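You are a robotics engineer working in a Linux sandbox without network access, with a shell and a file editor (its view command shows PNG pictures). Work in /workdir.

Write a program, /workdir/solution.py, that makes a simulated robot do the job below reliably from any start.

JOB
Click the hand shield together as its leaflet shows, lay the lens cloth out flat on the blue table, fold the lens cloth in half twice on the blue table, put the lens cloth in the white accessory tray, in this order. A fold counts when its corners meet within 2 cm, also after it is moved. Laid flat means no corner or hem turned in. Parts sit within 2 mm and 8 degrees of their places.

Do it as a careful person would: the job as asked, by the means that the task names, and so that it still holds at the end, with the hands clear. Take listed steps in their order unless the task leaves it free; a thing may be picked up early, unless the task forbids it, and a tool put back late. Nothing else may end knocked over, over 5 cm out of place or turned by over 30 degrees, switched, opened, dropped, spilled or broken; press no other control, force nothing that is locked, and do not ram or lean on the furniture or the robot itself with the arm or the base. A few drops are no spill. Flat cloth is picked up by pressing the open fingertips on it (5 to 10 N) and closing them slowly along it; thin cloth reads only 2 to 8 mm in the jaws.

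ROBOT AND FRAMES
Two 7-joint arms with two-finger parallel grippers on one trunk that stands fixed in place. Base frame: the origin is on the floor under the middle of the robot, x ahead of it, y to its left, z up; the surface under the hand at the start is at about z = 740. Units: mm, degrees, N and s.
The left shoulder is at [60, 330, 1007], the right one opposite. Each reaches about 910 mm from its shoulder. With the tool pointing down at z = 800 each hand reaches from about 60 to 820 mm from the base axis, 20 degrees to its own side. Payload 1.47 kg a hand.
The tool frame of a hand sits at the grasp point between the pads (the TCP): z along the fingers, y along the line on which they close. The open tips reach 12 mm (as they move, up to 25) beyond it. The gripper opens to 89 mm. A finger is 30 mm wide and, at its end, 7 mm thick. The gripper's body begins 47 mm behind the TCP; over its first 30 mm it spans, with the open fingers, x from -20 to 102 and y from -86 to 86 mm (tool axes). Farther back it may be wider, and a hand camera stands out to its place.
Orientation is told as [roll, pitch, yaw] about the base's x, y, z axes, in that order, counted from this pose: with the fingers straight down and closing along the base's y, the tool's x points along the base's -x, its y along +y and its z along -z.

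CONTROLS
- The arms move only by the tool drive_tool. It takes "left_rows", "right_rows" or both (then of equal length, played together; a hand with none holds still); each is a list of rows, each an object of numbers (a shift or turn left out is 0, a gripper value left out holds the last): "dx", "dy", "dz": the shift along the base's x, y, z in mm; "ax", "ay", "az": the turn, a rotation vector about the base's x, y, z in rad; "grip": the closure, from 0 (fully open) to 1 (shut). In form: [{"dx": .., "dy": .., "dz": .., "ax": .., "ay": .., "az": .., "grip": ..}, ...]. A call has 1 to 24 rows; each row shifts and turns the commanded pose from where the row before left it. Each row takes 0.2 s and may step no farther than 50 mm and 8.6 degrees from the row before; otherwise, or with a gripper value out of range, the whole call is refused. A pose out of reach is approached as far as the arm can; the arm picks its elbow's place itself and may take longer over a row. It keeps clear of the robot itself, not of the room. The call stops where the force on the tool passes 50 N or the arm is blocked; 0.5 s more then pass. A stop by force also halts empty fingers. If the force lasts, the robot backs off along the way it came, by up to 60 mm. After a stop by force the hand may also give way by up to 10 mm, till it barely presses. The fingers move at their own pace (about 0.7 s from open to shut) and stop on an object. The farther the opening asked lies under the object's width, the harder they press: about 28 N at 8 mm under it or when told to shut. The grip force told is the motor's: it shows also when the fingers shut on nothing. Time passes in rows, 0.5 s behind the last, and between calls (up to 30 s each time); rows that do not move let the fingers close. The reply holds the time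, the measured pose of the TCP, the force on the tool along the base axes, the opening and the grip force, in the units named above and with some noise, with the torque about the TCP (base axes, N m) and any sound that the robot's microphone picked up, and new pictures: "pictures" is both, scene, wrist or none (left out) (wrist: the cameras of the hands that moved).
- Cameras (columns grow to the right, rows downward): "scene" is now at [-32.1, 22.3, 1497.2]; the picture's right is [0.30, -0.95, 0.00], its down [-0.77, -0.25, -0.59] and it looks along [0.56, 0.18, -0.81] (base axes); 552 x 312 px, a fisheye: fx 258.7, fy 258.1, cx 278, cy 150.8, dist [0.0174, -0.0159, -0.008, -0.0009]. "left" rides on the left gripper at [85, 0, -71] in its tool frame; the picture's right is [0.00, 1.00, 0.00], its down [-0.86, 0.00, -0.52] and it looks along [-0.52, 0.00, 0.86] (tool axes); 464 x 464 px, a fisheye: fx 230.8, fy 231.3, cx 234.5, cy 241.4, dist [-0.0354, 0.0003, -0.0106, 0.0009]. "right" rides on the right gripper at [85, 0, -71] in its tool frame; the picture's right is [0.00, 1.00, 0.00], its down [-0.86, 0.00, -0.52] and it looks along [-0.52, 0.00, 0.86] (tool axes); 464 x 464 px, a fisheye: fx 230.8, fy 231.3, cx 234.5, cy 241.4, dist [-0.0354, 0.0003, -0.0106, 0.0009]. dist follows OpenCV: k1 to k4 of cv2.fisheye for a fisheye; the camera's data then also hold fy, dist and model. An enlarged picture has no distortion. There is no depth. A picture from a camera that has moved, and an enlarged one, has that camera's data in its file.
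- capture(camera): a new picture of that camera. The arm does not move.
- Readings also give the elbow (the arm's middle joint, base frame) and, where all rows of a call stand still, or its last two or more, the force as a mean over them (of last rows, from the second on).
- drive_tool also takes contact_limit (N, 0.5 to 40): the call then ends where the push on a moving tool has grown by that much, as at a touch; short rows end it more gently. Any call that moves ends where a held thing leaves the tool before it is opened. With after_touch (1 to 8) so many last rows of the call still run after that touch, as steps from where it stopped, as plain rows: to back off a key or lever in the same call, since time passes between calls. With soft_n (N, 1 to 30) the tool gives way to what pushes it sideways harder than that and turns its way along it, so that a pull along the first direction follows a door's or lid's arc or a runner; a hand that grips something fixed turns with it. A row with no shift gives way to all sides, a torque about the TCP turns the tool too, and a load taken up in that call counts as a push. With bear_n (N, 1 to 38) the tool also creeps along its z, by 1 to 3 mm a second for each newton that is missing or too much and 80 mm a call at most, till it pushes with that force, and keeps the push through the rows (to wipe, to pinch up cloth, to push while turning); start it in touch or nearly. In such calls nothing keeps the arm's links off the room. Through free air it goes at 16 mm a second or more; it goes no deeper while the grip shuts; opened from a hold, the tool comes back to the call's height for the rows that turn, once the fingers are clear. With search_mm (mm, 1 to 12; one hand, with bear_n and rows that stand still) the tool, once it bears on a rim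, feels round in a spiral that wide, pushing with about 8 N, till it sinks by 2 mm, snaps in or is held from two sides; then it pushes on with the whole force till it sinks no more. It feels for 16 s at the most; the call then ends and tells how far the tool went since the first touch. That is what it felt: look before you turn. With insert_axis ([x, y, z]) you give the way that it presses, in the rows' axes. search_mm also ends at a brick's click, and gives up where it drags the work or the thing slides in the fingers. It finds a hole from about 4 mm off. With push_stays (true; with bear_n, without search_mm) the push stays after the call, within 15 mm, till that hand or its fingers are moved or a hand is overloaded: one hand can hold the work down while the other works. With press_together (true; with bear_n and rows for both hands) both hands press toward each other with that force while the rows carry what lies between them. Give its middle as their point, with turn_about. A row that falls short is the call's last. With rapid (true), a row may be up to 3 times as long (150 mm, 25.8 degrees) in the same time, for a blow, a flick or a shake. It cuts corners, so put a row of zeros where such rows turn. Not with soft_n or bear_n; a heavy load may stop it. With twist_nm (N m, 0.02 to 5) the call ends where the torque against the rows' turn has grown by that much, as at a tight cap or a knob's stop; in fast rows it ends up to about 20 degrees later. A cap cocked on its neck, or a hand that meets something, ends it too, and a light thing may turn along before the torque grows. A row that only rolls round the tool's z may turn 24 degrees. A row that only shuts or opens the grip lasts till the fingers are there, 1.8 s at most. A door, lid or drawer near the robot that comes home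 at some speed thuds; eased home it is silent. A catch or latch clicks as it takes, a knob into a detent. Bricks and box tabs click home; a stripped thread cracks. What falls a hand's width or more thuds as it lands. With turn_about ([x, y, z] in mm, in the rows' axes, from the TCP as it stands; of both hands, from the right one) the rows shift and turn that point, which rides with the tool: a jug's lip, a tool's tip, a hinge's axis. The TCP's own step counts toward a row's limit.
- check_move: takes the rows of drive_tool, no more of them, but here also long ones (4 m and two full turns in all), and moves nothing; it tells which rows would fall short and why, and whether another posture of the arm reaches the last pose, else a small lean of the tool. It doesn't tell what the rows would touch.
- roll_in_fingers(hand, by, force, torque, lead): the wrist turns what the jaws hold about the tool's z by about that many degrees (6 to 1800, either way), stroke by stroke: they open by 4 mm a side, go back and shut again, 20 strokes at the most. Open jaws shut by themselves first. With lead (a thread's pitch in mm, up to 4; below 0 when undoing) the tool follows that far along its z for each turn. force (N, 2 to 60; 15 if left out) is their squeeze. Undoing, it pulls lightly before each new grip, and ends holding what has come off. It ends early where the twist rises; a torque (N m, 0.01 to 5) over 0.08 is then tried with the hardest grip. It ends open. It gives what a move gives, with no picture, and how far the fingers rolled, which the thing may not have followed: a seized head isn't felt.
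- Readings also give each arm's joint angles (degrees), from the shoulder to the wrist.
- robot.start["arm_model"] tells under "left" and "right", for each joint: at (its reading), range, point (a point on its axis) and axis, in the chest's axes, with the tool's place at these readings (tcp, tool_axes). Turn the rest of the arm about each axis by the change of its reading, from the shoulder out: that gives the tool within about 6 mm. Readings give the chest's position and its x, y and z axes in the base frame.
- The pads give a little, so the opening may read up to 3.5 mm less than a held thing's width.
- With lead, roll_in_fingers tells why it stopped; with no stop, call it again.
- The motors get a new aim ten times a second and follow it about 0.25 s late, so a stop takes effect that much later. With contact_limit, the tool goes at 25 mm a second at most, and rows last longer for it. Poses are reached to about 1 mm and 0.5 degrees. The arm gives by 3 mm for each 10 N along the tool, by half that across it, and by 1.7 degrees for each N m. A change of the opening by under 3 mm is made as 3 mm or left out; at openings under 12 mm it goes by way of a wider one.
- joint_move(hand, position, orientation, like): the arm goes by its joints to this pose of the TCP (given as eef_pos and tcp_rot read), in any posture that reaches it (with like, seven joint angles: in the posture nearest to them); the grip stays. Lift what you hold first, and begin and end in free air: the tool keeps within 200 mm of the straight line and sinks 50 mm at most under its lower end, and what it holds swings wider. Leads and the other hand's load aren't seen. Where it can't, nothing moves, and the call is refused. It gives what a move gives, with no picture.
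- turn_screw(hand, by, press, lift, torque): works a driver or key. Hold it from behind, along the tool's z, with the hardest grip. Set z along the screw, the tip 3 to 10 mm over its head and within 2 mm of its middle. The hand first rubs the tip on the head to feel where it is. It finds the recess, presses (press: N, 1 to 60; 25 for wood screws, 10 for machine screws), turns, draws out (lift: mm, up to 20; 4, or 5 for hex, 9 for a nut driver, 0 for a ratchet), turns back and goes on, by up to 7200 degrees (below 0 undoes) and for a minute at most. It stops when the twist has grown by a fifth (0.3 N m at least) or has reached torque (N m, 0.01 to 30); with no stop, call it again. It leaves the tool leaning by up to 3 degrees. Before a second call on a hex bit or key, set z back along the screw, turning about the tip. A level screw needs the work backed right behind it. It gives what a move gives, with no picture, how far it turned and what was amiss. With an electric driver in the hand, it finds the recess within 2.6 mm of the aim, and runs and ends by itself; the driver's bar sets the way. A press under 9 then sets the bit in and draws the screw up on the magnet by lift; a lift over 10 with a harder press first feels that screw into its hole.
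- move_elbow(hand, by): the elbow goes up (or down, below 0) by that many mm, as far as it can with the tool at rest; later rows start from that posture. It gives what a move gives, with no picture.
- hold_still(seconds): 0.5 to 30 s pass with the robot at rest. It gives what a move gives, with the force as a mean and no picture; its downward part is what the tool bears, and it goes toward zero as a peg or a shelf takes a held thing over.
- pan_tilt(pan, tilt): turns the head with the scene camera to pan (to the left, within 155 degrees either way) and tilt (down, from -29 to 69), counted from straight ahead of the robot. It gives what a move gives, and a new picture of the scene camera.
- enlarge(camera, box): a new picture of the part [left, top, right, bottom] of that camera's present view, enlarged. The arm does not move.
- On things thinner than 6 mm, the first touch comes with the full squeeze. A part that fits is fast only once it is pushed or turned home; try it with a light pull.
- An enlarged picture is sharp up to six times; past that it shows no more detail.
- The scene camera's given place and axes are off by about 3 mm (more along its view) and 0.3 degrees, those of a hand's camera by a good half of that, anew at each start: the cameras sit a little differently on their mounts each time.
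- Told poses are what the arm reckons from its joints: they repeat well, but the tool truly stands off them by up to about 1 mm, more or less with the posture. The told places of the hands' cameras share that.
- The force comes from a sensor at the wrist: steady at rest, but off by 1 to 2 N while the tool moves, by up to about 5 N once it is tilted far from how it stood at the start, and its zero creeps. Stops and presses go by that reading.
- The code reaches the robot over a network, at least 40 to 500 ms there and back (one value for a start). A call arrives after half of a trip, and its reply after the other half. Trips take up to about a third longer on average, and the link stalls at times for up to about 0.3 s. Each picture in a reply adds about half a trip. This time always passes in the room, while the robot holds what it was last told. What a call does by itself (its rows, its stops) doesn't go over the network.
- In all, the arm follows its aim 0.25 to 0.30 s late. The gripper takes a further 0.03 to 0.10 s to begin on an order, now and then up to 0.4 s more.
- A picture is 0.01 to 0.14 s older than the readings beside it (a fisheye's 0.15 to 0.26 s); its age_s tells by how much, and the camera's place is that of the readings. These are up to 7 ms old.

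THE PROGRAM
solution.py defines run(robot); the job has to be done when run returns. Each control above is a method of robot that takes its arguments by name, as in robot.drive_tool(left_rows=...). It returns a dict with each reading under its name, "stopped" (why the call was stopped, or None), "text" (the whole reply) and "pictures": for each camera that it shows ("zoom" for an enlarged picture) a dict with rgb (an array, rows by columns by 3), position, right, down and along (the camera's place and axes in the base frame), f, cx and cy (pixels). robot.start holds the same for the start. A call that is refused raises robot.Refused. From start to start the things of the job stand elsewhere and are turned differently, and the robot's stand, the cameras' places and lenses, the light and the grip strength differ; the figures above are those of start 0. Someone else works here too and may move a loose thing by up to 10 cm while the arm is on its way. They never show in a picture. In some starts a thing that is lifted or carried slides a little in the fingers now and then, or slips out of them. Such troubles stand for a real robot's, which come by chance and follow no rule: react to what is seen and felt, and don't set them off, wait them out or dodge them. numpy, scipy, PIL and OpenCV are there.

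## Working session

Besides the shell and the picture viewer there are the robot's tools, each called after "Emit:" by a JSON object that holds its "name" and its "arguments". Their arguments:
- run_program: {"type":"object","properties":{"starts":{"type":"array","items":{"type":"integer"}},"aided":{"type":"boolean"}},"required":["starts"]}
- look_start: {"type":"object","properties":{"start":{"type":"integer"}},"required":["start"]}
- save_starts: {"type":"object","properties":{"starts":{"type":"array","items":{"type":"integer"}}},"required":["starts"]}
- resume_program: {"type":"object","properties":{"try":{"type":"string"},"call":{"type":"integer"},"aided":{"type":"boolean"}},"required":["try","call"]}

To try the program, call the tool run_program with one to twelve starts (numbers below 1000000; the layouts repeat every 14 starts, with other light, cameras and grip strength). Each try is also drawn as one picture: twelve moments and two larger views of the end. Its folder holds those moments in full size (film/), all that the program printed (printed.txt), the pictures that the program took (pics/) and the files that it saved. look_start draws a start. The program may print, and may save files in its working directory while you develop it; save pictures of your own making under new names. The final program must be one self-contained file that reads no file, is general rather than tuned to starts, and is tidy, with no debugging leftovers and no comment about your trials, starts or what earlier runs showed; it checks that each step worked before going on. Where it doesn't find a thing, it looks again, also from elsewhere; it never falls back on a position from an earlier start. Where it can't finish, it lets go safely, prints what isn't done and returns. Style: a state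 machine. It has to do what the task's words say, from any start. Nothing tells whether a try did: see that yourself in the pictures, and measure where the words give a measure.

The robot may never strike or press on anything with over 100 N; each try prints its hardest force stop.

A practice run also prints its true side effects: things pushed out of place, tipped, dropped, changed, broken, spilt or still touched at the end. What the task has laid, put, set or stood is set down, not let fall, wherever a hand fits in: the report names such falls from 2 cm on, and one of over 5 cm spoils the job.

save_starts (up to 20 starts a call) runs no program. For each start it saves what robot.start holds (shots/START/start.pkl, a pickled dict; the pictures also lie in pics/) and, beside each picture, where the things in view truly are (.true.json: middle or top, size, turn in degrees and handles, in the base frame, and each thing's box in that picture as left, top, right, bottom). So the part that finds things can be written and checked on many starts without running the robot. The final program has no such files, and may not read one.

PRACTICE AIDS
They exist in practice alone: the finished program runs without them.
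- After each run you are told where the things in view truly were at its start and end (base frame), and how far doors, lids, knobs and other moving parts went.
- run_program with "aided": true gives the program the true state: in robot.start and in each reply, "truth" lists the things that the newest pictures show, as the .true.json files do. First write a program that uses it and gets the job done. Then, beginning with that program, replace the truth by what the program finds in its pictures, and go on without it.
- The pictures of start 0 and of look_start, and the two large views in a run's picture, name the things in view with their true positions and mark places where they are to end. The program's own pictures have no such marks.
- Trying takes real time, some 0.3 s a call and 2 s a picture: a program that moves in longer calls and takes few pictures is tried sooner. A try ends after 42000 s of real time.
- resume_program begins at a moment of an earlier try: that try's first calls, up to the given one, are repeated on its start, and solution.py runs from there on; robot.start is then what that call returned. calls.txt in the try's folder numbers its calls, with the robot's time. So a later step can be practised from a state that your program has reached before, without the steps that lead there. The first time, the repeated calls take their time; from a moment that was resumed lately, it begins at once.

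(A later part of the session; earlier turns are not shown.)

```bash
cd /workdir; for s in 136 138 143; do echo "--- $s"; grep -v '^t[0-9]' runs/041_start$s/log.txt | sed '/== MAKE_ROOM/,$d' | grep -B4 -A0 'PICK_PART' | grep -v '^--' | grep -v '^==' | grep -A1 '_find' | grep -v '^--' | cut -c1-150; done; echo; grep -v '^t[0-9]' runs/041_start146/log.txt | sed '/== MAKE_ROOM/,$d' | sed -n '/007_find/,/020_/p' | cut -c1-170
```

```text
--- 136
  pic 003_find cover[640,12,759]y-90t0 green[560,12,759]y-90t0 cover[480,12,759]y-90t0 glass[355,-69,753]y83t8 shield[373,258,764]y21t90 shield[554,20
    locate clear cover glass [639.9  11.2 761.1] yaw 89.7 tilt 0.0 share 1.00
  pic 007_find cover[599,208,760]y-90t0 green[560,12,759]y-90t0 cover[480,12,759]y-90t0 glass[355,-69,753]y83t8 shield[374,258,764]y22t90 shield[552,2
    locate dark green filter glass [559.8  11.3 756.4] yaw 89.7 tilt 0.5 share 0.96
  pic 011_find cover[599,208,760]y-90t0 green[559,12,759]y-90t0 cover[480,12,759]y-90t0 glass[355,-69,753]y83t8 shield[374,258,764]y22t90 shield[552,2
    locate dark green filter glass [559.3  11.8 756.5] yaw 89.4 tilt 0.5 share 0.98
  pic 015_find cover[599,208,760]y-90t0 green[560,12,759]y-90t0 cover[480,12,759]y-90t0 glass[355,-69,753]y83t8 shield[374,258,764]y22t90 shield[552,2
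    locate dark green filter glass [559.1  11.4 756. ] yaw 89.3 tilt 0.9 share 0.96
  pic 019_find cover[596,208,760]y-91t0 green[596,207,763]y-91t0 cover[480,12,759]y-90t0 glass[355,-69,753]y83t8 shield[374,258,764]y23t90 shield[549,
    locate clear cover glass [479.7  11.5 760.6] yaw 89.7 tilt 0.0 share 1.00
  pic 023_find cover[594,208,760]y-91t0 green[594,208,763]y-91t0 cover[594,208,766]y-91t0 glass[355,-69,753]y83t8 shield[374,258,764]y23t90 shield[547
    locate yellow retainer [354.3 -69.8 752.5] yaw 82.6 tilt 8.2 share 1.00
  pic 032_find cover[592,208,760]y-91t0 green[592,208,763]y-91t0 cover[592,209,766]y-91t0 glass[591,208,774]y89t0 shield[376,213,771]y179t0 shield[545
    locate black grip [378.1 212.4 767.4] yaw -92.2 tilt 2.1 share 0.95
--- 138
  pic 003_find cover[690,-138,759]y-90t0 green[610,-138,759]y-90t0 cover[530,-138,759]y-90t0 glass[420,-153,756]y-108t0 shield[434,55,771]y0t0 shield[
    locate clear cover glass [ 689.8 -137.8  760.4] yaw 89.9 tilt 0.0 share 1.00
  pic 007_find cover[649,61,760]y-90t0 green[610,-138,759]y-90t0 cover[530,-138,759]y-90t0 glass[420,-153,756]y-108t0 shield[434,55,771]y0t0 shield[60
    locate dark green filter glass [ 609.7 -138.5  756.5] yaw 90.3 tilt 3.3 share 0.96
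  pic 011_find cover[649,61,760]y-90t0 green[610,-139,759]y-90t0 cover[530,-138,759]y-90t0 glass[420,-153,756]y-108t0 shield[434,55,771]y0t0 shield[60
    locate dark green filter glass [ 610.  -139.3  756.5] yaw 90.1 tilt 3.1 share 0.92
  pic 015_find cover[649,61,760]y-90t0 green[609,-139,759]y-90t0 cover[530,-138,759]y-90t0 glass[420,-153,756]y-108t0 shield[434,55,771]y0t0 shield[60
    locate dark green filter glass [ 608.8 -139.3  756.4] yaw 90.4 tilt 3.4 share 0.96
  pic 019_find cover[649,61,760]y-90t0 green[609,-139,759]y-90t0 cover[530,-138,759]y-90t0 glass[420,-153,756]y-108t0 shield[434,55,771]y0t0 shield[60
    locate dark green filter glass [ 608.6 -139.3  756.5] yaw 90.5 tilt 3.1 share 0.96
  pic 023_find cover[649,61,760]y-90t0 green[609,-139,759]y-89t0 cover[530,-138,759]y-90t0 glass[420,-153,756]y-108t0 shield[434,55,771]y0t0 shield[60
    locate dark green filter glass [ 608.4 -139.7  756.7] yaw 90.9 tilt 3.4 share 0.96
  pic 027_find cover[649,61,760]y-90t0 green[609,-141,759]y-89t0 cover[530,-138,759]y-90t0 glass[420,-153,756]y-108t0 shield[434,55,771]y0t0 shield[60
    locate dark green filter glass [ 608.1 -139.6  759.9] yaw 91.0 tilt 0.0 share 0.88
  pic 031_find cover[648,61,760]y-90t0 green[648,60,763]y-90t0 cover[530,-138,759]y-90t0 glass[420,-153,756]y-108t0 shield[434,55,771]y0t0 shield[601,
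    locate clear cover glass [ 529.8 -137.6  760.5] yaw 89.9 tilt 0.0 share 1.00
  pic 035_find cover[647,60,760]y-90t0 green[648,60,763]y-90t0 cover[647,60,766]y-90t0 glass[420,-153,756]y-108t0 shield[434,55,771]y0t0 shield[601,60
    locate yellow retainer [ 419.8 -153.   756.4] yaw 71.9 tilt 0.0 share 1.00
  pic 040_find cover[646,60,760]y-90t0 green[646,59,763]y-90t0 cover[646,60,766]y-90t0 glass[646,59,774]y-90t0 shield[434,55,771]y0t0 shield[599,59,76
    locate black grip [434.   55.3 771.4] yaw 89.3 tilt 0.0 share 0.89
  pic 044_find cover[646,60,760]y-90t0 green[646,59,763]y-90t0 cover[646,60,766]y-90t0 glass[646,59,774]y-90t0 shield[445,9,771]y-1t0 shield[599,59,76
    locate black grip [446.4   9.4 767.6] yaw 89.6 tilt 2.0 share 0.97
--- 143
  pic 003_find cover[640,12,759]y-90t0 green[560,12,759]y-90t0 cover[480,12,759]y-90t0 glass[374,-32,756]y-180t0 shield[384,205,771]y0t0 shield[553,20
    locate clear cover glass [639.6  12.5 759.5] yaw 89.9 tilt 0.0 share 1.00
  pic 007_find cover[600,207,760]y-90t0 green[560,12,759]y-90t0 cover[480,12,759]y-90t0 glass[374,-32,756]y-180t0 shield[384,205,771]y0t0 shield[553,2
    locate dark green filter glass [559.9  12.7 755.4] yaw 89.9 tilt 0.5 share 0.92
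  pic 011_find cover[600,207,760]y-90t0 green[560,12,759]y-90t0 cover[480,12,759]y-90t0 glass[374,-32,756]y-180t0 shield[384,205,771]y0t0 shield[553,2
    locate dark green filter glass [559.2  12.4 755.4] yaw 89.7 tilt 0.5 share 0.92
  pic 015_find cover[600,207,760]y-90t0 green[560,12,759]y-90t0 cover[480,12,759]y-90t0 glass[374,-32,756]y-180t0 shield[384,205,771]y0t0 shield[553,2
    locate dark green filter glass [559.8  12.3 755.5] yaw 89.5 tilt 0.7 share 0.94
  pic 019_find cover[598,207,760]y-90t0 green[598,207,763]y-90t0 cover[480,12,759]y-90t0 glass[374,-32,756]y-180t0 shield[384,205,771]y0t0 shield[551,
    locate clear cover glass [479.8  12.8 759.7] yaw 89.8 tilt 0.0 share 1.00
  pic 023_find cover[598,207,760]y-90t0 green[598,207,763]y-90t0 cover[597,205,773]y-89t0 glass[374,-32,756]y-180t0 shield[384,205,771]y0t0 shield[551
    locate yellow retainer [373.6 -31.3 756.6] yaw 0.4 tilt 0.0 share 0.89
  pic 026_find cover[598,206,760]y-90t0 green[598,207,763]y-90t0 cover[597,205,773]y-89t0 glass[484,186,765]y95t13 shield[384,205,771]y0t0 shield[551,
    locate yellow retainer [483.3 186.4 763.3] yaw 94.4 tilt 11.6 share 0.94
  pic 032_find cover[596,207,760]y-90t0 green[596,208,763]y-90t0 cover[596,205,770]y-90t4 glass[483,185,765]y94t13 shield[384,205,771]y0t0 shield[549,
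    locate yellow retainer [482.6 186.1 762.5] yaw 94.2 tilt 11.8 share 0.99
  pic 038_find cover[596,209,760]y-90t0 green[596,209,763]y-90t0 cover[595,210,766]y-90t0 glass[595,209,774]y90t0 shield[384,205,771]y0t0 shield[549,2
    locate black grip [384.9 205.5 767.2] yaw 90.2 tilt 1.5 share 0.94
  pic 042_find cover[596,209,760]y-90t0 green[596,209,763]y-90t0 cover[595,210,766]y-90t0 glass[595,209,774]y90t0 shield[397,254,771]y0t0 shield[549,2
    locate black grip [397.4 255.1 767.3] yaw 90.5 tilt 1.7 share 0.92

  pic 007_find cover[600,207,760]y-90t0 green[560,12,759]y-90t0 cover[480,12,759]y-90t0 glass[393,-8,756]y-116t0 shield[384,205,771]y0t0 shield[553,208,766]y-90t0 leaflet
    locate dark green filter glass [561.1  11.5 759.8] yaw 89.9 tilt 0.0 share 0.96
== PICK_PART t48
== LINE_UP t54
  pic 008_size_up cover[600,207,760]y-90t0 green[499,209,801]y-91t0 cover[480,12,759]y-90t0 glass[393,-8,756]y-116t0 shield[384,205,771]y0t0 shield[553,208,766]y-90t0 lea
    fit dark green filter glass [500.1 208.5 799.8] yaw -90.5 moved [-0.15  0.26  0.04] [-0.   0.2  0. ] share 0.99
!! stopped in row 5 (left hand): the held thing left the tool; the commanded pose is now the measured one
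== CLEAR_HANDS t59
== SURVEY_BOARD t62
  pic 009_survey cover[600,207,760]y-90t0 green[596,208,769]y-90t12 cover[480,12,759]y-90t0 glass[393,-8,756]y-116t0 shield[384,205,771]y0t0 shield[553,208,766]y-90t0
    fit red shell [559.4 207.4 753.3] yaw 179.5 moved [-2.94 -0.62  0.  ] [0.  0.  0.3] share 0.90
    fit red shell [554.2 207.4 753.3] yaw -0.5 moved [-2.3   0.59  0.  ] [0.  0.  0.2] share 1.00
    fit window holder [513.4 207.7 753.3] yaw 89.5 moved [0. 0. 0.] [0. 0. 0.] share 0.00
    fit grip socket [608.5 143.7 753.3] yaw 179.5 moved [ 4.42 63.2   0.  ] [0. 0. 0.] share 0.36
    fit window holder [600.4 207.2 753.3] yaw -90.5 moved [-0.22  0.18  0.  ] [0. 0. 0.] share 0.97
    fit grip socket [501.3 208.  753.3] yaw -0.5 moved [1.09 0.11 0.  ] [0. 0. 0.] share 0.88
  pic 010_measure cover[600,207,760]y-90t0 green[596,208,769]y-90t12 cover[480,12,759]y-90t0 glass[393,-8,756]y-116t0 shield[384,205,771]y0t0 shield[553,208,766]y-90t0 le
    fit window holder [600.7 207.3 753.5] yaw -90.4 moved [-0.34  0.49  0.24] [0.  0.  0.1] share 1.00
== FIND_PART t68
    locate clear cover glass [480.6  19.  776.1] yaw 90.0 tilt 3.8 share 0.98
    locate clear cover glass [594.1 206.5 786.9] yaw 89.0 tilt 7.3 share 0.88
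    locate clear cover glass [503.  175.5 732.6] yaw 90.4 tilt 14.9 share 0.58
    locate clear cover glass [461.8 313.  853.2] yaw 60.1 tilt 44.7 share 0.35
  pic 011_find cover[600,207,760]y-90t0 green[596,208,769]y-90t12 cover[480,12,759]y-90t0 glass[393,-8,756]y-116t0 shield[384,205,771]y0t0 shield[553,208,766]y-90t0 leafl
    locate clear cover glass [481.6  11.6 760. ] yaw 89.8 tilt 0.0 share 1.00
== PICK_PART t71
== LINE_UP t77
  pic 012_size_up cover[600,207,760]y-90t0 green[596,208,769]y-90t12 cover[499,209,802]y-90t1 glass[393,-8,756]y-116t0 shield[384,205,771]y0t0 shield[553,208,766]y-90t0 l
    fit clear cover glass [500.5 208.4 801.4] yaw -90.1 moved [-0.37  0.32  1.62] [-0.  -0.1 -0. ] share 0.82
!! the clear cover glass touched before the rim
== CLEAR_HANDS t83
!! stopped in row 1 (left hand): the held thing left the tool; the commanded pose is now the measured one
== CLEAR_HANDS t85
== SURVEY_BOARD t88
  pic 013_survey cover[600,207,760]y-90t0 green[597,208,769]y-90t12 cover[601,208,775]y-93t3 glass[393,-8,756]y-116t0 shield[384,205,771]y0t0 shield[553,208,766]y-90t0
    fit red shell [554.1 207.2 753.5] yaw -0.5 moved [-3.37  1.47  0.  ] [ 0.   0.  -0.5] share 0.99
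    fit red shell [561.9 207.2 753.5] yaw 179.5 moved [-4.4  -1.39  0.  ] [ 0.   0.  -0.5] share 0.90
    fit window holder [600.4 206.9 753.5] yaw -90.5 moved [-0.05  0.29  0.  ] [0. 0. 0.] share 0.62
    fit grip socket [501.4 208.1 753.5] yaw -0.5 moved [1.29 0.45 0.  ] [0. 0. 0.] share 0.88
    fit window holder [507.5 207.6 753.5] yaw 89.5 moved [-0.04  8.34  0.  ] [0. 0. 0.] share 0.03
    fit grip socket [608.2 201.  753.5] yaw 179.5 moved [7.65 5.76 0.  ] [0. 0. 0.] share 0.17
  pic 014_measure cover[600,207,760]y-90t0 green[597,208,769]y-90t12 cover[601,208,775]y-93t3 glass[393,-8,756]y-116t0 shield[384,205,771]y0t0 shield[553,208,766]y-90t0 l
    fit window holder [600.9 207.2 753.9] yaw -90.6 moved [-0.38  0.81  0.4 ] [ 0.   0.  -0.1] share 0.84
== FIND_PART t94
    locate clear cover glass [595.6 198.2 796.7] yaw 85.4 tilt 4.8 share 0.82
    locate clear cover glass [500.2 183.  747.7] yaw 88.1 tilt 7.0 share 0.59
    locate clear cover glass [592.1 170.5 803.7] yaw 90.2 tilt 8.9 share 0.62
    locate clear cover glass [505.  355.2 760.4] yaw 179.9 tilt 0.0 share 0.47
  pic 015_find cover[600,207,760]y-90t0 green[597,208,769]y-90t12 cover[601,208,775]y-93t3 glass[393,-8,756]y-116t0 shield[384,205,771]y0t0 shield[553,208,766]y-90t0 leaf
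    locate clear cover glass [602.6 207.7 776.3] yaw 86.3 tilt 3.3 share 0.92
== PICK_PART t96
== LINE_UP t103
  pic 016_size_up cover[600,207,760]y-90t0 green[598,207,769]y-90t12 cover[499,208,798]y-90t1 glass[393,-8,756]y-116t0 shield[384,205,771]y0t0 shield[553,208,766]y-90t0 l
    fit clear cover glass [500.3 208.6 797. ] yaw -90.7 moved [-0.66  0.   -2.6 ] [-0.   2.1 -0. ] share 0.78
  pic 017_line_up cover[600,207,760]y-90t0 green[598,207,769]y-90t12 cover[600,207,779]y-90t1 glass[393,-8,756]y-116t0 shield[384,205,771]y0t0 shield[553,208,766]y-90t0 l
    fit window holder [600.6 207.4 753.9] yaw -90.6 moved [-0.17 -0.28  0.  ] [0. 0. 0.] share 0.94
    fit clear cover glass [600.5 207.4 777.8] yaw -90.7 moved [-0.24  0.    0.  ] [0. 0. 0.] share 0.57
== SEAT_PART t114
== CHECK_PART t116
  pic 018_measure cover[599,207,760]y-90t0 green[598,207,763]y-90t0 cover[598,207,766]y-91t0 glass[393,-8,756]y-116t0 shield[384,205,771]y0t0 shield[552,208,766]y-90t0 le
    fit window holder [599.2 207.  753.8] yaw -90.3 moved [ 0.44 -1.42 -0.16] [0.  0.  0.3] share 1.00
== FIND_PART t118
    locate yellow retainer [389.5  -8.8 743.5] yaw 65.7 tilt 9.1 share 0.93
    locate yellow retainer [482.2 482.4 756.8] yaw 59.5 tilt 0.0 share 0.43
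    locate yellow retainer [630.9  21.5 757.5] yaw 153.1 tilt 37.8 share 0.36
    locate yellow retainer [455.3 442.6 769.1] yaw 93.6 tilt 60.5 share 0.64
  pic 019_find cover[599,207,760]y-90t0 green[598,207,763]y-90t0 cover[598,207,766]y-91t0 glass[393,-8,756]y-116t0 shield[384,205,771]y0t0 shield[552,208,766]y-90t0
    locate yellow retainer [393.4  -8.7 756.8] yaw 63.6 tilt 0.0 share 0.94
== PICK_PART t121
== LINE_UP t126
  pic 020_size_up cover[599,207,760]y-90t0 green[598,207,763]y-90t0 cover[598,207,766]y-91t0 glass[497,208,803]y-90t0 shield[384,205,771]y0t0 shield[552,208,766]y-90t0 le
```

```bash
cd /workdir; grep -h '  K ' /dev/null; for d in runs/041_start*; do if [ -f $d/fold.jsonl ]; then echo $d; grep -E '  K |  pinch 40|  pinch 46|  pinch 32' $d/log.txt | cut -c1-200; fi; done; cat dev/e24.py
```

```text
runs/041_start144
  K flat [[17, 34, 1], [14, 323, 5], [311, 42, 16], [306, 330, 3]] all 414 {}
  pinch 40 r[166  61]=2.0/28 l[162 304]=2.0/28
  K strip [[-4, 172, 2], [290, 212, 5], [-5, 174, 1], [289, 207, 1]] all 297 {'ok': True}
  pinch 40 r[156  73]=2.0/3 l[141 176]=3.3/28
  K lifted [[18, 177, 3], [260, 216, 6], [19, 178, 2], [261, 210, 1]] all 245 {'w': [2.0, 3.3], 'g': [3.8, 27.6]}
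  K hung [[-24, 163, -56], [-6, 174, -56], [-18, 169, -59], [-17, 164, -61]] all 21 {'w': [2.0, 3.3]}
  K packet [[49, 172, 3], [55, 173, 1], [50, 175, 2], [51, 166, 1]] all 9 {'ok': True}
  pinch 32 l[173  47]=0.7/28
  K stowed [[57, 173, 3], [58, 174, 1], [53, 176, 2], [53, 166, 1]] all 10 {'how': (19, 32), 'ok': False}
runs/041_start145
  K flat [[16, 38, 5], [16, 325, 9], [309, 31, 7], [308, 325, 1]] all 415 {}
  pinch 40 r[162  60]=2.1/7 l[162 302]=2.4/6
  K strip [[-2, 174, 9], [288, 210, 8], [-11, 173, 1], [283, 207, 2]] all 301 {'ok': True}
  pinch 40 r[152  74]=2.1/4 l[138 178]=2.1/28
  K lifted [[28, 185, 7], [255, 218, 9], [18, 186, 1], [271, 203, 2]] all 254 {'w': [2.1, 2.1], 'g': [4.8, 28.6]}
  K hung [[-28, 181, -38], [-5, 187, -42], [-64, 38, -114], [-25, 7, -112]] all 194 {'w': [2.1, 2.1]}
  K packet [[65, 180, 7], [66, 186, 1], [-15, 26, 0], [-1, 3, 1]] all 195 {'ok': False}
  K flat [[14, 43, 1], [19, 328, 1], [305, 34, 1], [311, 330, 7]] all 413 {}
  pinch 40 r[160  63]=2.1/28 l[166 306]=2.1/28
  K strip [[0, 172, 1], [286, 209, 2], [-5, 169, 1], [289, 210, 1]] all 297 {'ok': True}
  pinch 40 r[157  71]=2.7/4 l[143 175]=2.4/3
  K lifted [[22, 174, 1], [267, 201, 1], [16, 167, 2], [280, 196, 1]] all 266 {'w': [2.7, 2.4], 'g': [3.3, 3.8]}
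  K hung [[-37, 166, -50], [-18, 158, -58], [-39, 53, -107], [-18, 141, -75]] all 127 {'w': [2.7, 2.4]}
  K packet [[60, 179, 4], [58, 169, 9], [-4, 76, 5], [37, 149, 12]] all 121 {'ok': False}
runs/041_start146
  K flat [[15, 38, 1], [10, 321, 1], [308, 36, 1], [304, 328, 3]] all 412 {}
  pinch 40 r[166  58]=2.4/3 l[162 301]=2.4/5
  K strip [[-4, 174, 2], [285, 215, 1], [-11, 168, 2], [281, 212, 1]] all 300 {'ok': True}
  pinch 40 r[154  76]=1.8/28 l[138 176]=2.1/28
  K lifted [[17, 173, 2], [257, 216, 1], [11, 168, 2], [269, 207, 1]] all 261 {'w': [1.8, 2.1], 'g': [28.2, 27.8]}
  K hung [[-24, 160, -53], [-22, 164, -54], [-34, 98, -92], [-30, -2, -101]] all 173 {'w': [1.8, 2.1]}
  K packet [[50, 170, 3], [58, 179, 5], [15, 120, 1], [-5, 2, 15]] all 188 {'ok': False}
  K flat [[15, 34, 1], [14, 323, 7], [308, 29, 8], [302, 322, 9]] all 416 {}
  pinch 40 r[165  58]=2.4/5 l[163 302]=2.1/28
  K strip [[-8, 170, 1], [283, 212, 5], [-18, 160, 0], [274, 209, 1]] all 305 {'ok': True}
  pinch 40 r[151  71]=1.8/29 l[134 170]=3.5/9
  K lifted [[21, 179, 1], [245, 219, 7], [6, 170, 1], [251, 212, 1]] all 249 {'w': [1.8, 3.5], 'g': [28.2, 8.9]}
  K hung [[-23, 174, -42], [-15, 177, -53], [-25, 168, -62], [-23, 160, -61]] all 24 {'w': [1.8, 3.5]}
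  K packet [[62, 181, 2], [49, 171, 1], [44, 171, 1], [46, 161, 2]] all 26 {'ok': True}
  pinch 46 l[170  57]=3.1/4
  K stowed [[203, 453, 8], [222, 460, 5], [222, 460, 8], [223, 467, 7]] all 24 {'how': (27, 46), 'ok': True}
runs/041_start147
  K flat [[27, 17, 16], [3, 303, 7], [311, 37, 6], [295, 325, 2]] all 409 {}
  pinch 40 r[170  53]=2.0/28 l[152 292]=2.0/28
  K strip [[8, 174, 18], [295, 209, 5], [3, 167, 1], [293, 196, 1]] all 295 {'ok': True}
  pinch 40 r[161  72]=3.2/4 l[149 172]=3.2/28
  K lifted [[33, 178, 19], [270, 209, 7], [27, 172, 1], [271, 197, 1]] all 246 {'w': [3.2, 3.2], 'g': [4.0, 28.1]}
  K hung [[-38, 163, -49], [-5, 168, -59], [-23, 159, -59], [-12, 160, -60]] all 35 {'w': [3.2, 3.2]}
  K packet [[60, 169, 24], [61, 178, 1], [55, 169, 4], [55, 170, 3]] all 25 {'ok': True}
  pinch 32 l[175  45]=1.2/4
  K stowed [[163, 85, 23], [137, 89, 1], [157, 78, 5], [144, 81, 5]] all 34 {'how': (19, 32), 'ok': False}
CAP = 680
import json, random
def true_k(rig):
    t = truth(rig.last, 'lens cloth')
    return None if not t else np.array(t['own_corners'], float)
class ClothOnly(Job):
    def next_part(self): return State.MAKE_ROOM
    def survey_board(self):
        self.shield.survey(); return State.MAKE_ROOM
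    def fold_once(self):
        log('== FOLD_ONCE t%.0f' % self.rig.last['t'])
        rig, cloth = self.rig, self.cloth; self.passes = []
        rig.drive({rig.left: STILL[:1]}); k = true_k(rig); c = k[:, :2].mean(0)
        self.ids = [int(np.argmax((k[:, :2] - c) @ heading(a))) for a in (-135, 135, -45, 45)]  # top near, top far, low near, low far
        cloth.fold_once(); cloth.survey(); rig.drive({rig.left: STILL[:1]}); k = true_k(rig)[self.ids]
        log('  fold1 top-low near', k[0] - k[2], 'far', k[1] - k[3], 'halved', cloth.halved)
        if cloth.corners is None or cloth.shape.area > 0.62 * SIDE ** 2 or measures(cloth.corners)[0] < 270: raise Trouble('no strip')
        corner_shot(cloth, 1, (-50, 50)); corner_shot(cloth, 2, (50, 50))
        return State.FOLD_AGAIN
    def fold_again(self):
        log('== FOLD_AGAIN t%.0f' % self.rig.last['t'])
        try: return self.trials()
        except Trouble as e:
            log('!!', e); raise
        except Exception:
            log('!! CRASH', traceback.format_exc()); raise Trouble('crash')
    def trials(self):
        rig, cloth = self.rig, self.cloth; R, L = rig.right, rig.left
        rnd = random.Random(os.getcwd() + str(rig.last['t']))
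        for cells in (15, 12, 9):
            if cells < 15: cloth.survey()
            if cloth.corners is None: raise Trouble('no strip')
            a, b = cloth.shape.middles(cloth.corners); C = cloth.corners; fwd = unit(C[3] - C[0]); line = -across(fwd); way = bearing(line)
            back = cells * 16.55 - measures(C)[0] / 2
            a, b = a - back * fwd, b - back * fwd
            a, b = [cloth.shape.outline[np.argmin(np.linalg.norm(cloth.shape.outline - p, axis=1))] @ line * line + p @ fwd * fwd for p in (a, b)]
            p = dict(cells=cells, method=rnd.choice(['sim', 'tent', 'tent', 'tent', 'tent', 'cross', 'notch']), way=way, a=a.tolist(), b=b.tolist(), opening=40, inset=5, lean=-12, lift=0)
            if p['method'] == 'tent': p.update(lift=rnd.choice([15, 30, 45]), inset=rnd.choice([5, 5, 18, 30]), lean=rnd.choice([-12, -3]), opening=rnd.choice([40, 40, 45]))
            p['inO'] = max(14, cloth.zone(0, 60)[1] - a[1])
            pr = footing(R, a + p['inO'] * line, way + 180, 47)
            if p['method'] == 'cross': follow({L: [shifted(footing(L, b, way + 180, 3), dz=130)]}, opening=40)
            else: follow({R: [shifted(pr, dz=110)], L: [shifted(footing(L, b, way + 180, 3), dz=130)]}, opening=40)
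            def look():
                follow({L: [shifted(footing(L, b, way + 180, 3), dz=30)]}, opening=40); L.drive(STILL[:1])
                with suppress(Trouble): return hems(L.look(square(b, 30, TABLE)), b, line)
                return b, -1
            hem, p['bare'] = look(); p['K0'] = true_k(rig)[self.ids].tolist()
            if length(hem - b) < 9: b = hem
            if p['method'] == 'cross':
                pl = stance(at(b - 30 * line, TABLE), way + 90); p['close'] = rnd.choice([14, 22])
                follow({L: [shifted(pl, dz=40)]}, opening=44); settle({L: pl}, 44); press([L], 8)
                L.drive([{'grip': grip_for(44 - p['close'])}, {}]); L.move(L.aim + 30 * UP); p['bare2'] = look()[1]
                follow({R: [shifted(pr, dz=110)]}, opening=40)
            if p['method'] == 'notch':
                pinch({L: footing(L, b - 8 * line, way + 180, -12)}, 36); p['w_notch'] = L.opening
                L.move(L.aim + at(-14 * line, -4), speed=50); L.move(opening=40); L.move(L.aim + 30 * UP); p['bare2'] = look()[1]
            pl = footing(L, b - p['inset'] * line, way + 180, p['lean']); rig.drive({L: STILL[:1]}); p['K1'] = true_k(rig)[self.ids].tolist()
            if p['method'] == 'tent':
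                follow({L: [shifted(pl, dz=35)]}, opening=p['opening'])
                pinch({R: pr}, 40); h = p['lift']; reach = length(b - a) - p['inO']
                R.drive(R.rows(R.aim + at((reach - math.sqrt(reach ** 2 - (h + 16) ** 2)) * line, h - 8), speed=80) + STILL[:1]); p['K2'] = true_k(rig)[self.ids].tolist()
                L.look(square(b - 25 * line, 50, TABLE))
                pinch({L: pl}, p['opening'])
            else: pinch({R: pr, L: pl}, 40)
            p['w'] = [R.opening, L.opening]
            with suppress(Slip):
                follow({R: [shifted(pr, dz=35)], L: [shifted(pl, dz=35)]}, 80); rig.drive({R: STILL, L: STILL})
            p.update(K3=true_k(rig)[self.ids].tolist(), w3=[R.opening, L.opening], g3=[R.reading('grasp_force'), L.reading('grasp_force')], tipL=tip_of(L).tolist(), tipR=tip_of(R).tolist())
            L.look(square(b - 10 * line, 60, TABLE + 15))
            with open('pinch.jsonl', 'a') as f: print(json.dumps(p), file=f)
            log('  trial', cells, p['method'], p['w3'])
            if cells > 9:
                with suppress(Slip):
                    follow({R: [shifted(pr, dz=4)], L: [shifted(pl, dz=4)]}, 80); press([R, L], 6)
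                rig.drive({arm: [{'grip': grip_for(50)}, {}] for arm in (R, L)}, bear_n=6, insert_axis=[0, 0, -1])
                rig.drive({arm: arm.rows(arm.aim + 60 * UP) for arm in (R, L)}); cloth.clear_right()
        follow({R: [shifted(pr, dz=12)], L: [shifted(pl, dz=12)]}, 80)
        grip = cloth.hang(way, 55); log('  jaws', R.opening, L.opening)
        cloth.both([cloth.crease(grip, 130, 55, 26), cloth.crease(grip, 178, 55, 11)], 110)
        let_go(rig.arms); cloth.clear_right(); cloth.survey(); rig.drive({L: STILL[:1]})
        log('  fold2', (true_k(rig)[self.ids] - np.r_[cloth.zone.origin, 740]).round().tolist())
        return State.JUDGE_CLOTH
def run(robot):
    global PATIENCE
    PATIENCE = CAP - 90
    ClothOnly(robot).run()
```

```bash
cd /workdir; for d in runs/040_start* runs/039_start* runs/038_start*; do grep -E -A14 '== FOLD_AGAIN' $d/log.txt | grep -v '^t[0-9]' > /dev/null && { echo $d; grep -v '^t[0-9]' $d/log.txt | grep -E '  K |ct hang|ct stow|== FOLD|== STOW|!! the (half|quart)' | cut -c1-170; }; done 2>/dev/null | head -120
```

```text
runs/040_start125
== FOLD_ONCE t248
  ct hang cloth [[-20,368,-59],[-6,362,-41],[-4,73,-59],[-10,72,-62]] top 82 open 0.15 pairs 23 6 | 289 296 all 296
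== FOLD_AGAIN t297
== FOLD_ONCE t583
  ct hang cloth [[-4,67,-60],[-13,67,-59],[-19,364,-58],[-6,360,-58]] top 84 open 0.16 pairs 9 13 | 297 293 all 297
== FOLD_AGAIN t635
  ct hang cloth [[-43,15,-87],[-46,134,-44],[-5,176,-53],[-20,107,-97]] top 85 open 0.14 pairs 126 83 | 59 95 all 168
runs/040_start126
== FOLD_ONCE t226
  ct hang cloth [[-24,362,-40],[-18,68,-40],[-14,71,-67],[-26,361,-72]] top 82 open 0.20 pairs 294 290 | 27 32 all 294
== FOLD_AGAIN t270
  ct hang cloth [[-37,64,-91],[-34,94,-72],[-29,159,-54],[1,167,1]] top 84 open 0.14 pairs 35 63 | 67 143 all 143
runs/040_start127
== FOLD_ONCE t145
  ct hang cloth [[-16,362,-57],[-18,67,-61],[-13,63,-51],[-18,350,-52]] top 82 open 0.15 pairs 295 287 | 11 13 all 299
== FOLD_AGAIN t194
  ct hang cloth [[-12,158,-58],[-14,177,-59],[-33,106,-105],[-7,92,-83]] top 81 open 0.13 pairs 19 36 | 86 70 all 88
runs/040_start129
== FOLD_ONCE t194
  ct hang cloth [[-21,364,-56],[-8,364,-57],[-13,71,-58],[-22,74,-60]] top 84 open 0.18 pairs 13 9 | 293 290 all 293
== FOLD_AGAIN t237
== FOLD_ONCE t453
  ct hang cloth [[-21,365,-58],[-8,363,-56],[-12,71,-57],[-14,73,-57]] top 84 open 0.18 pairs 13 2 | 292 292 all 294
== FOLD_AGAIN t497
  ct hang cloth [[-17,163,-54],[8,50,1],[-33,27,-135],[-20,179,-51]] top 83 open 0.17 pairs 128 174 | 143 16 all 174
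runs/040_start130
== FOLD_ONCE t228
  ct hang cloth [[-15,360,-57],[-11,69,-60],[-13,66,-62],[-16,359,-60]] top 82 open 0.16 pairs 291 293 | 4 3 all 294
== FOLD_AGAIN t278
  ct hang cloth [[-10,165,-62],[-24,172,-53],[-23,177,-44],[-11,170,-41]] top 90 open 0.10 pairs 18 14 | 10 21 all 25
runs/040_start132
== FOLD_ONCE t234
  ct hang cloth [[-11,64,-58],[-7,358,-57],[-27,361,-59],[-19,68,-59]] top 82 open 0.17 pairs 294 293 | 20 9 all 297
== FOLD_AGAIN t278
  ct hang cloth [[-55,36,-58],[-38,78,-91],[-6,121,-67],[-29,128,-31]] top 87 open 0.12 pairs 56 43 | 58 99 all 99
runs/040_start133
== FOLD_ONCE t300
  ct hang cloth [[-6,356,-62],[-4,360,-57],[-5,69,-59],[-10,66,-61]] top 82 open 0.15 pairs 6 6 | 291 290 all 294
== FOLD_AGAIN t346
  ct hang cloth [[-10,193,-14],[-2,120,-65],[-20,168,-44],[-25,170,-37]] top 96 open 0.12 pairs 89 8 | 55 35 all 89
runs/040_start134
== FOLD_ONCE t365
  ct hang cloth [[-12,363,-60],[-17,72,-57],[-5,67,-61],[-5,360,-56]] top 83 open 0.16 pairs 291 293 | 13 8 all 296
== FOLD_AGAIN t421
runs/038_start100
== FOLD_ONCE t400
  ct hang cloth [[-21,64,-58],[-50,348,-37],[-14,371,-43],[-10,75,-57]] top 84 open 0.17 pairs 286 296 | 43 15 all 307
== FOLD_AGAIN t444
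  ct hang cloth [[-27,157,-55],[-8,153,-38],[44,48,3],[-8,35,4]] top 87 open 0.17 pairs 25 53 | 124 136 all 142
!! the quarters do not lie on each other
runs/038_start101
== FOLD_ONCE t231
  ct hang cloth [[-16,373,-33],[-11,82,-43],[-14,62,-45],[-12,359,-52]] top 84 open 0.19 pairs 291 297 | 20 23 all 311
== FOLD_AGAIN t273
  ct hang cloth [[-34,-34,-130],[-67,28,-113],[-27,161,-52],[-22,150,-41]] top 86 open 0.17 pairs 72 16 | 151 204 all 210
!! the quarters do not lie on each other
== FOLD_ONCE t482
  ct hang cloth [[-9,60,-38],[-14,348,-60],[-20,371,-45],[-9,75,-57]] top 82 open 0.17 pairs 288 296 | 28 24 all 311
== FOLD_AGAIN t524
  ct hang cloth [[-23,148,-61],[-19,156,-59],[-13,141,-81],[-22,159,-54]] top 82 open 0.10 pairs 9 33 | 27 13 all 33
== STOW_CLOTH t565
  ct stow cloth [[210,448,9],[214,442,5],[233,458,8],[203,438,9]] top 35 open 0.26 pairs 8 36 | 25 12 all 36
runs/038_start102
== FOLD_ONCE t219
  ct hang cloth [[-12,368,-27],[-10,360,-61],[-12,68,-58],[-17,76,-30]] top 86 open 0.16 pairs 34 29 | 292 292 all 301
== FOLD_AGAIN t261
  ct hang cloth [[-10,139,-54],[-10,169,-54],[-15,171,-57],[-26,157,-36]] top 90 open 0.10 pairs 30 27 | 6 30 all 32
== STOW_CLOTH t322
  ct stow cloth [[207,460,5],[217,438,5],[217,440,6],[190,447,16]] top 32 open 0.26 pairs 24 29 | 2 24 all 30
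runs/038_start104
== FOLD_ONCE t274
  ct hang cloth [[-11,78,-58],[-16,358,-44],[-22,370,-41],[-15,77,-62]] top 82 open 0.16 pairs 280 293 | 13 5 all 293
== FOLD_AGAIN t315
  ct hang cloth [[-44,13,-110],[14,39,12],[-11,139,-56],[-26,151,-44]] top 87 open 0.16 pairs 137 22 | 123 154 all 154
!! the quarters do not lie on each other
runs/038_start106
== FOLD_ONCE t179
  ct hang cloth [[-19,372,-45],[-2,80,-74],[-19,70,-43],[-12,360,-47]] top 86 open 0.16 pairs 293 290 | 36 14 all 302
== FOLD_AGAIN t222
runs/038_start108
== FOLD_ONCE t176
  ct hang cloth [[-12,370,-38],[-3,78,-45],[-5,68,-48],[-21,361,-49]] top 85 open 0.18 pairs 292 293 | 10 16 all 302
== FOLD_AGAIN t216
  ct hang cloth [[-14,147,-62],[-16,153,-58],[-20,154,-51],[-6,141,-50]] top 89 open 0.11 pairs 7 19 | 8 15 all 19
== STOW_CLOTH t258
  ct stow cloth [[219,471,5],[211,459,5],[203,446,5],[207,470,5]] top 40 open 0.23 pairs 14 24 | 15 12 all 29
```

```bash
cd /workdir/dev; cat v42.py; python3 v42.py 41
```

```text
import sys,glob,json
from pv import *
ims=[]
for d in sorted(glob.glob('/workdir/runs/%s_*'%sys.argv[1])):
    try: T=[json.loads(l) for l in open(d+'/fold.jsonl')]
    except: continue
    for r in T:
        if r['tag']=='lifted':
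            pic=load('%s:%s:%s'%(sys.argv[1],d.split('start')[-1],r['pic']))[0]; h,w=pic['rgb'].shape[:2]
            im=cv2.resize(pic['rgb'][int(.3*h):int(.98*h),int(.1*w):int(.9*w)],(480,400),interpolation=cv2.INTER_AREA)
            cv2.putText(im,d[-3:]+' %s'%r['w'],(3,14),0,0.5,(0,0,0),1); ims.append(im)
tile(ims,3)Traceback (most recent call last):
  File "/workdir/dev/v42.py", line 12, in <module>
    tile(ims,3)
    ~~~~^^^^^^^
  File "/workdir/dev/pv.py", line 31, in tile
    h, w = max(i.shape[0] for i in ims), max(i.shape[1] for i in ims); out = np.zeros((-(-len(ims) // cols) * h, cols * w, 3), np.uint8)
           ~~~^^^^^^^^^^^^^^^^^^^^^^^^^
ValueError: max() iterable argument is empty
```

View /workdir/pics/m.png

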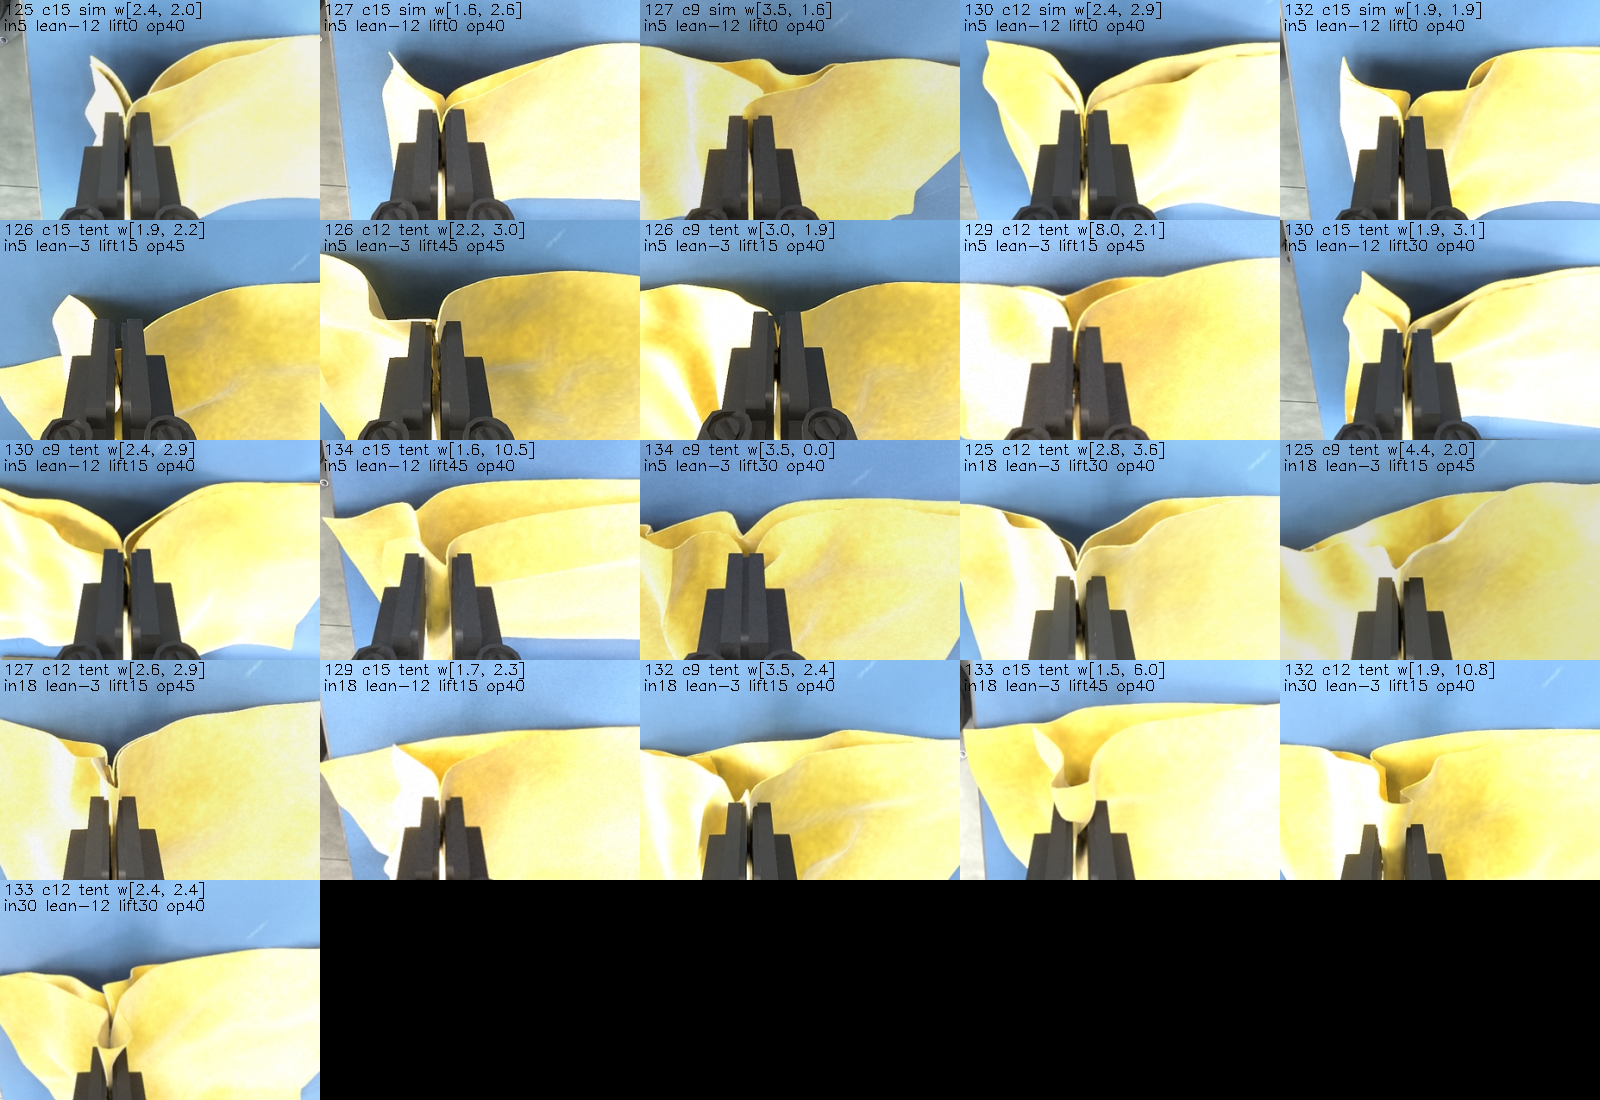

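```bash
cd /workdir/dev; python3 v42.py 041
```

```text
(no output)
```

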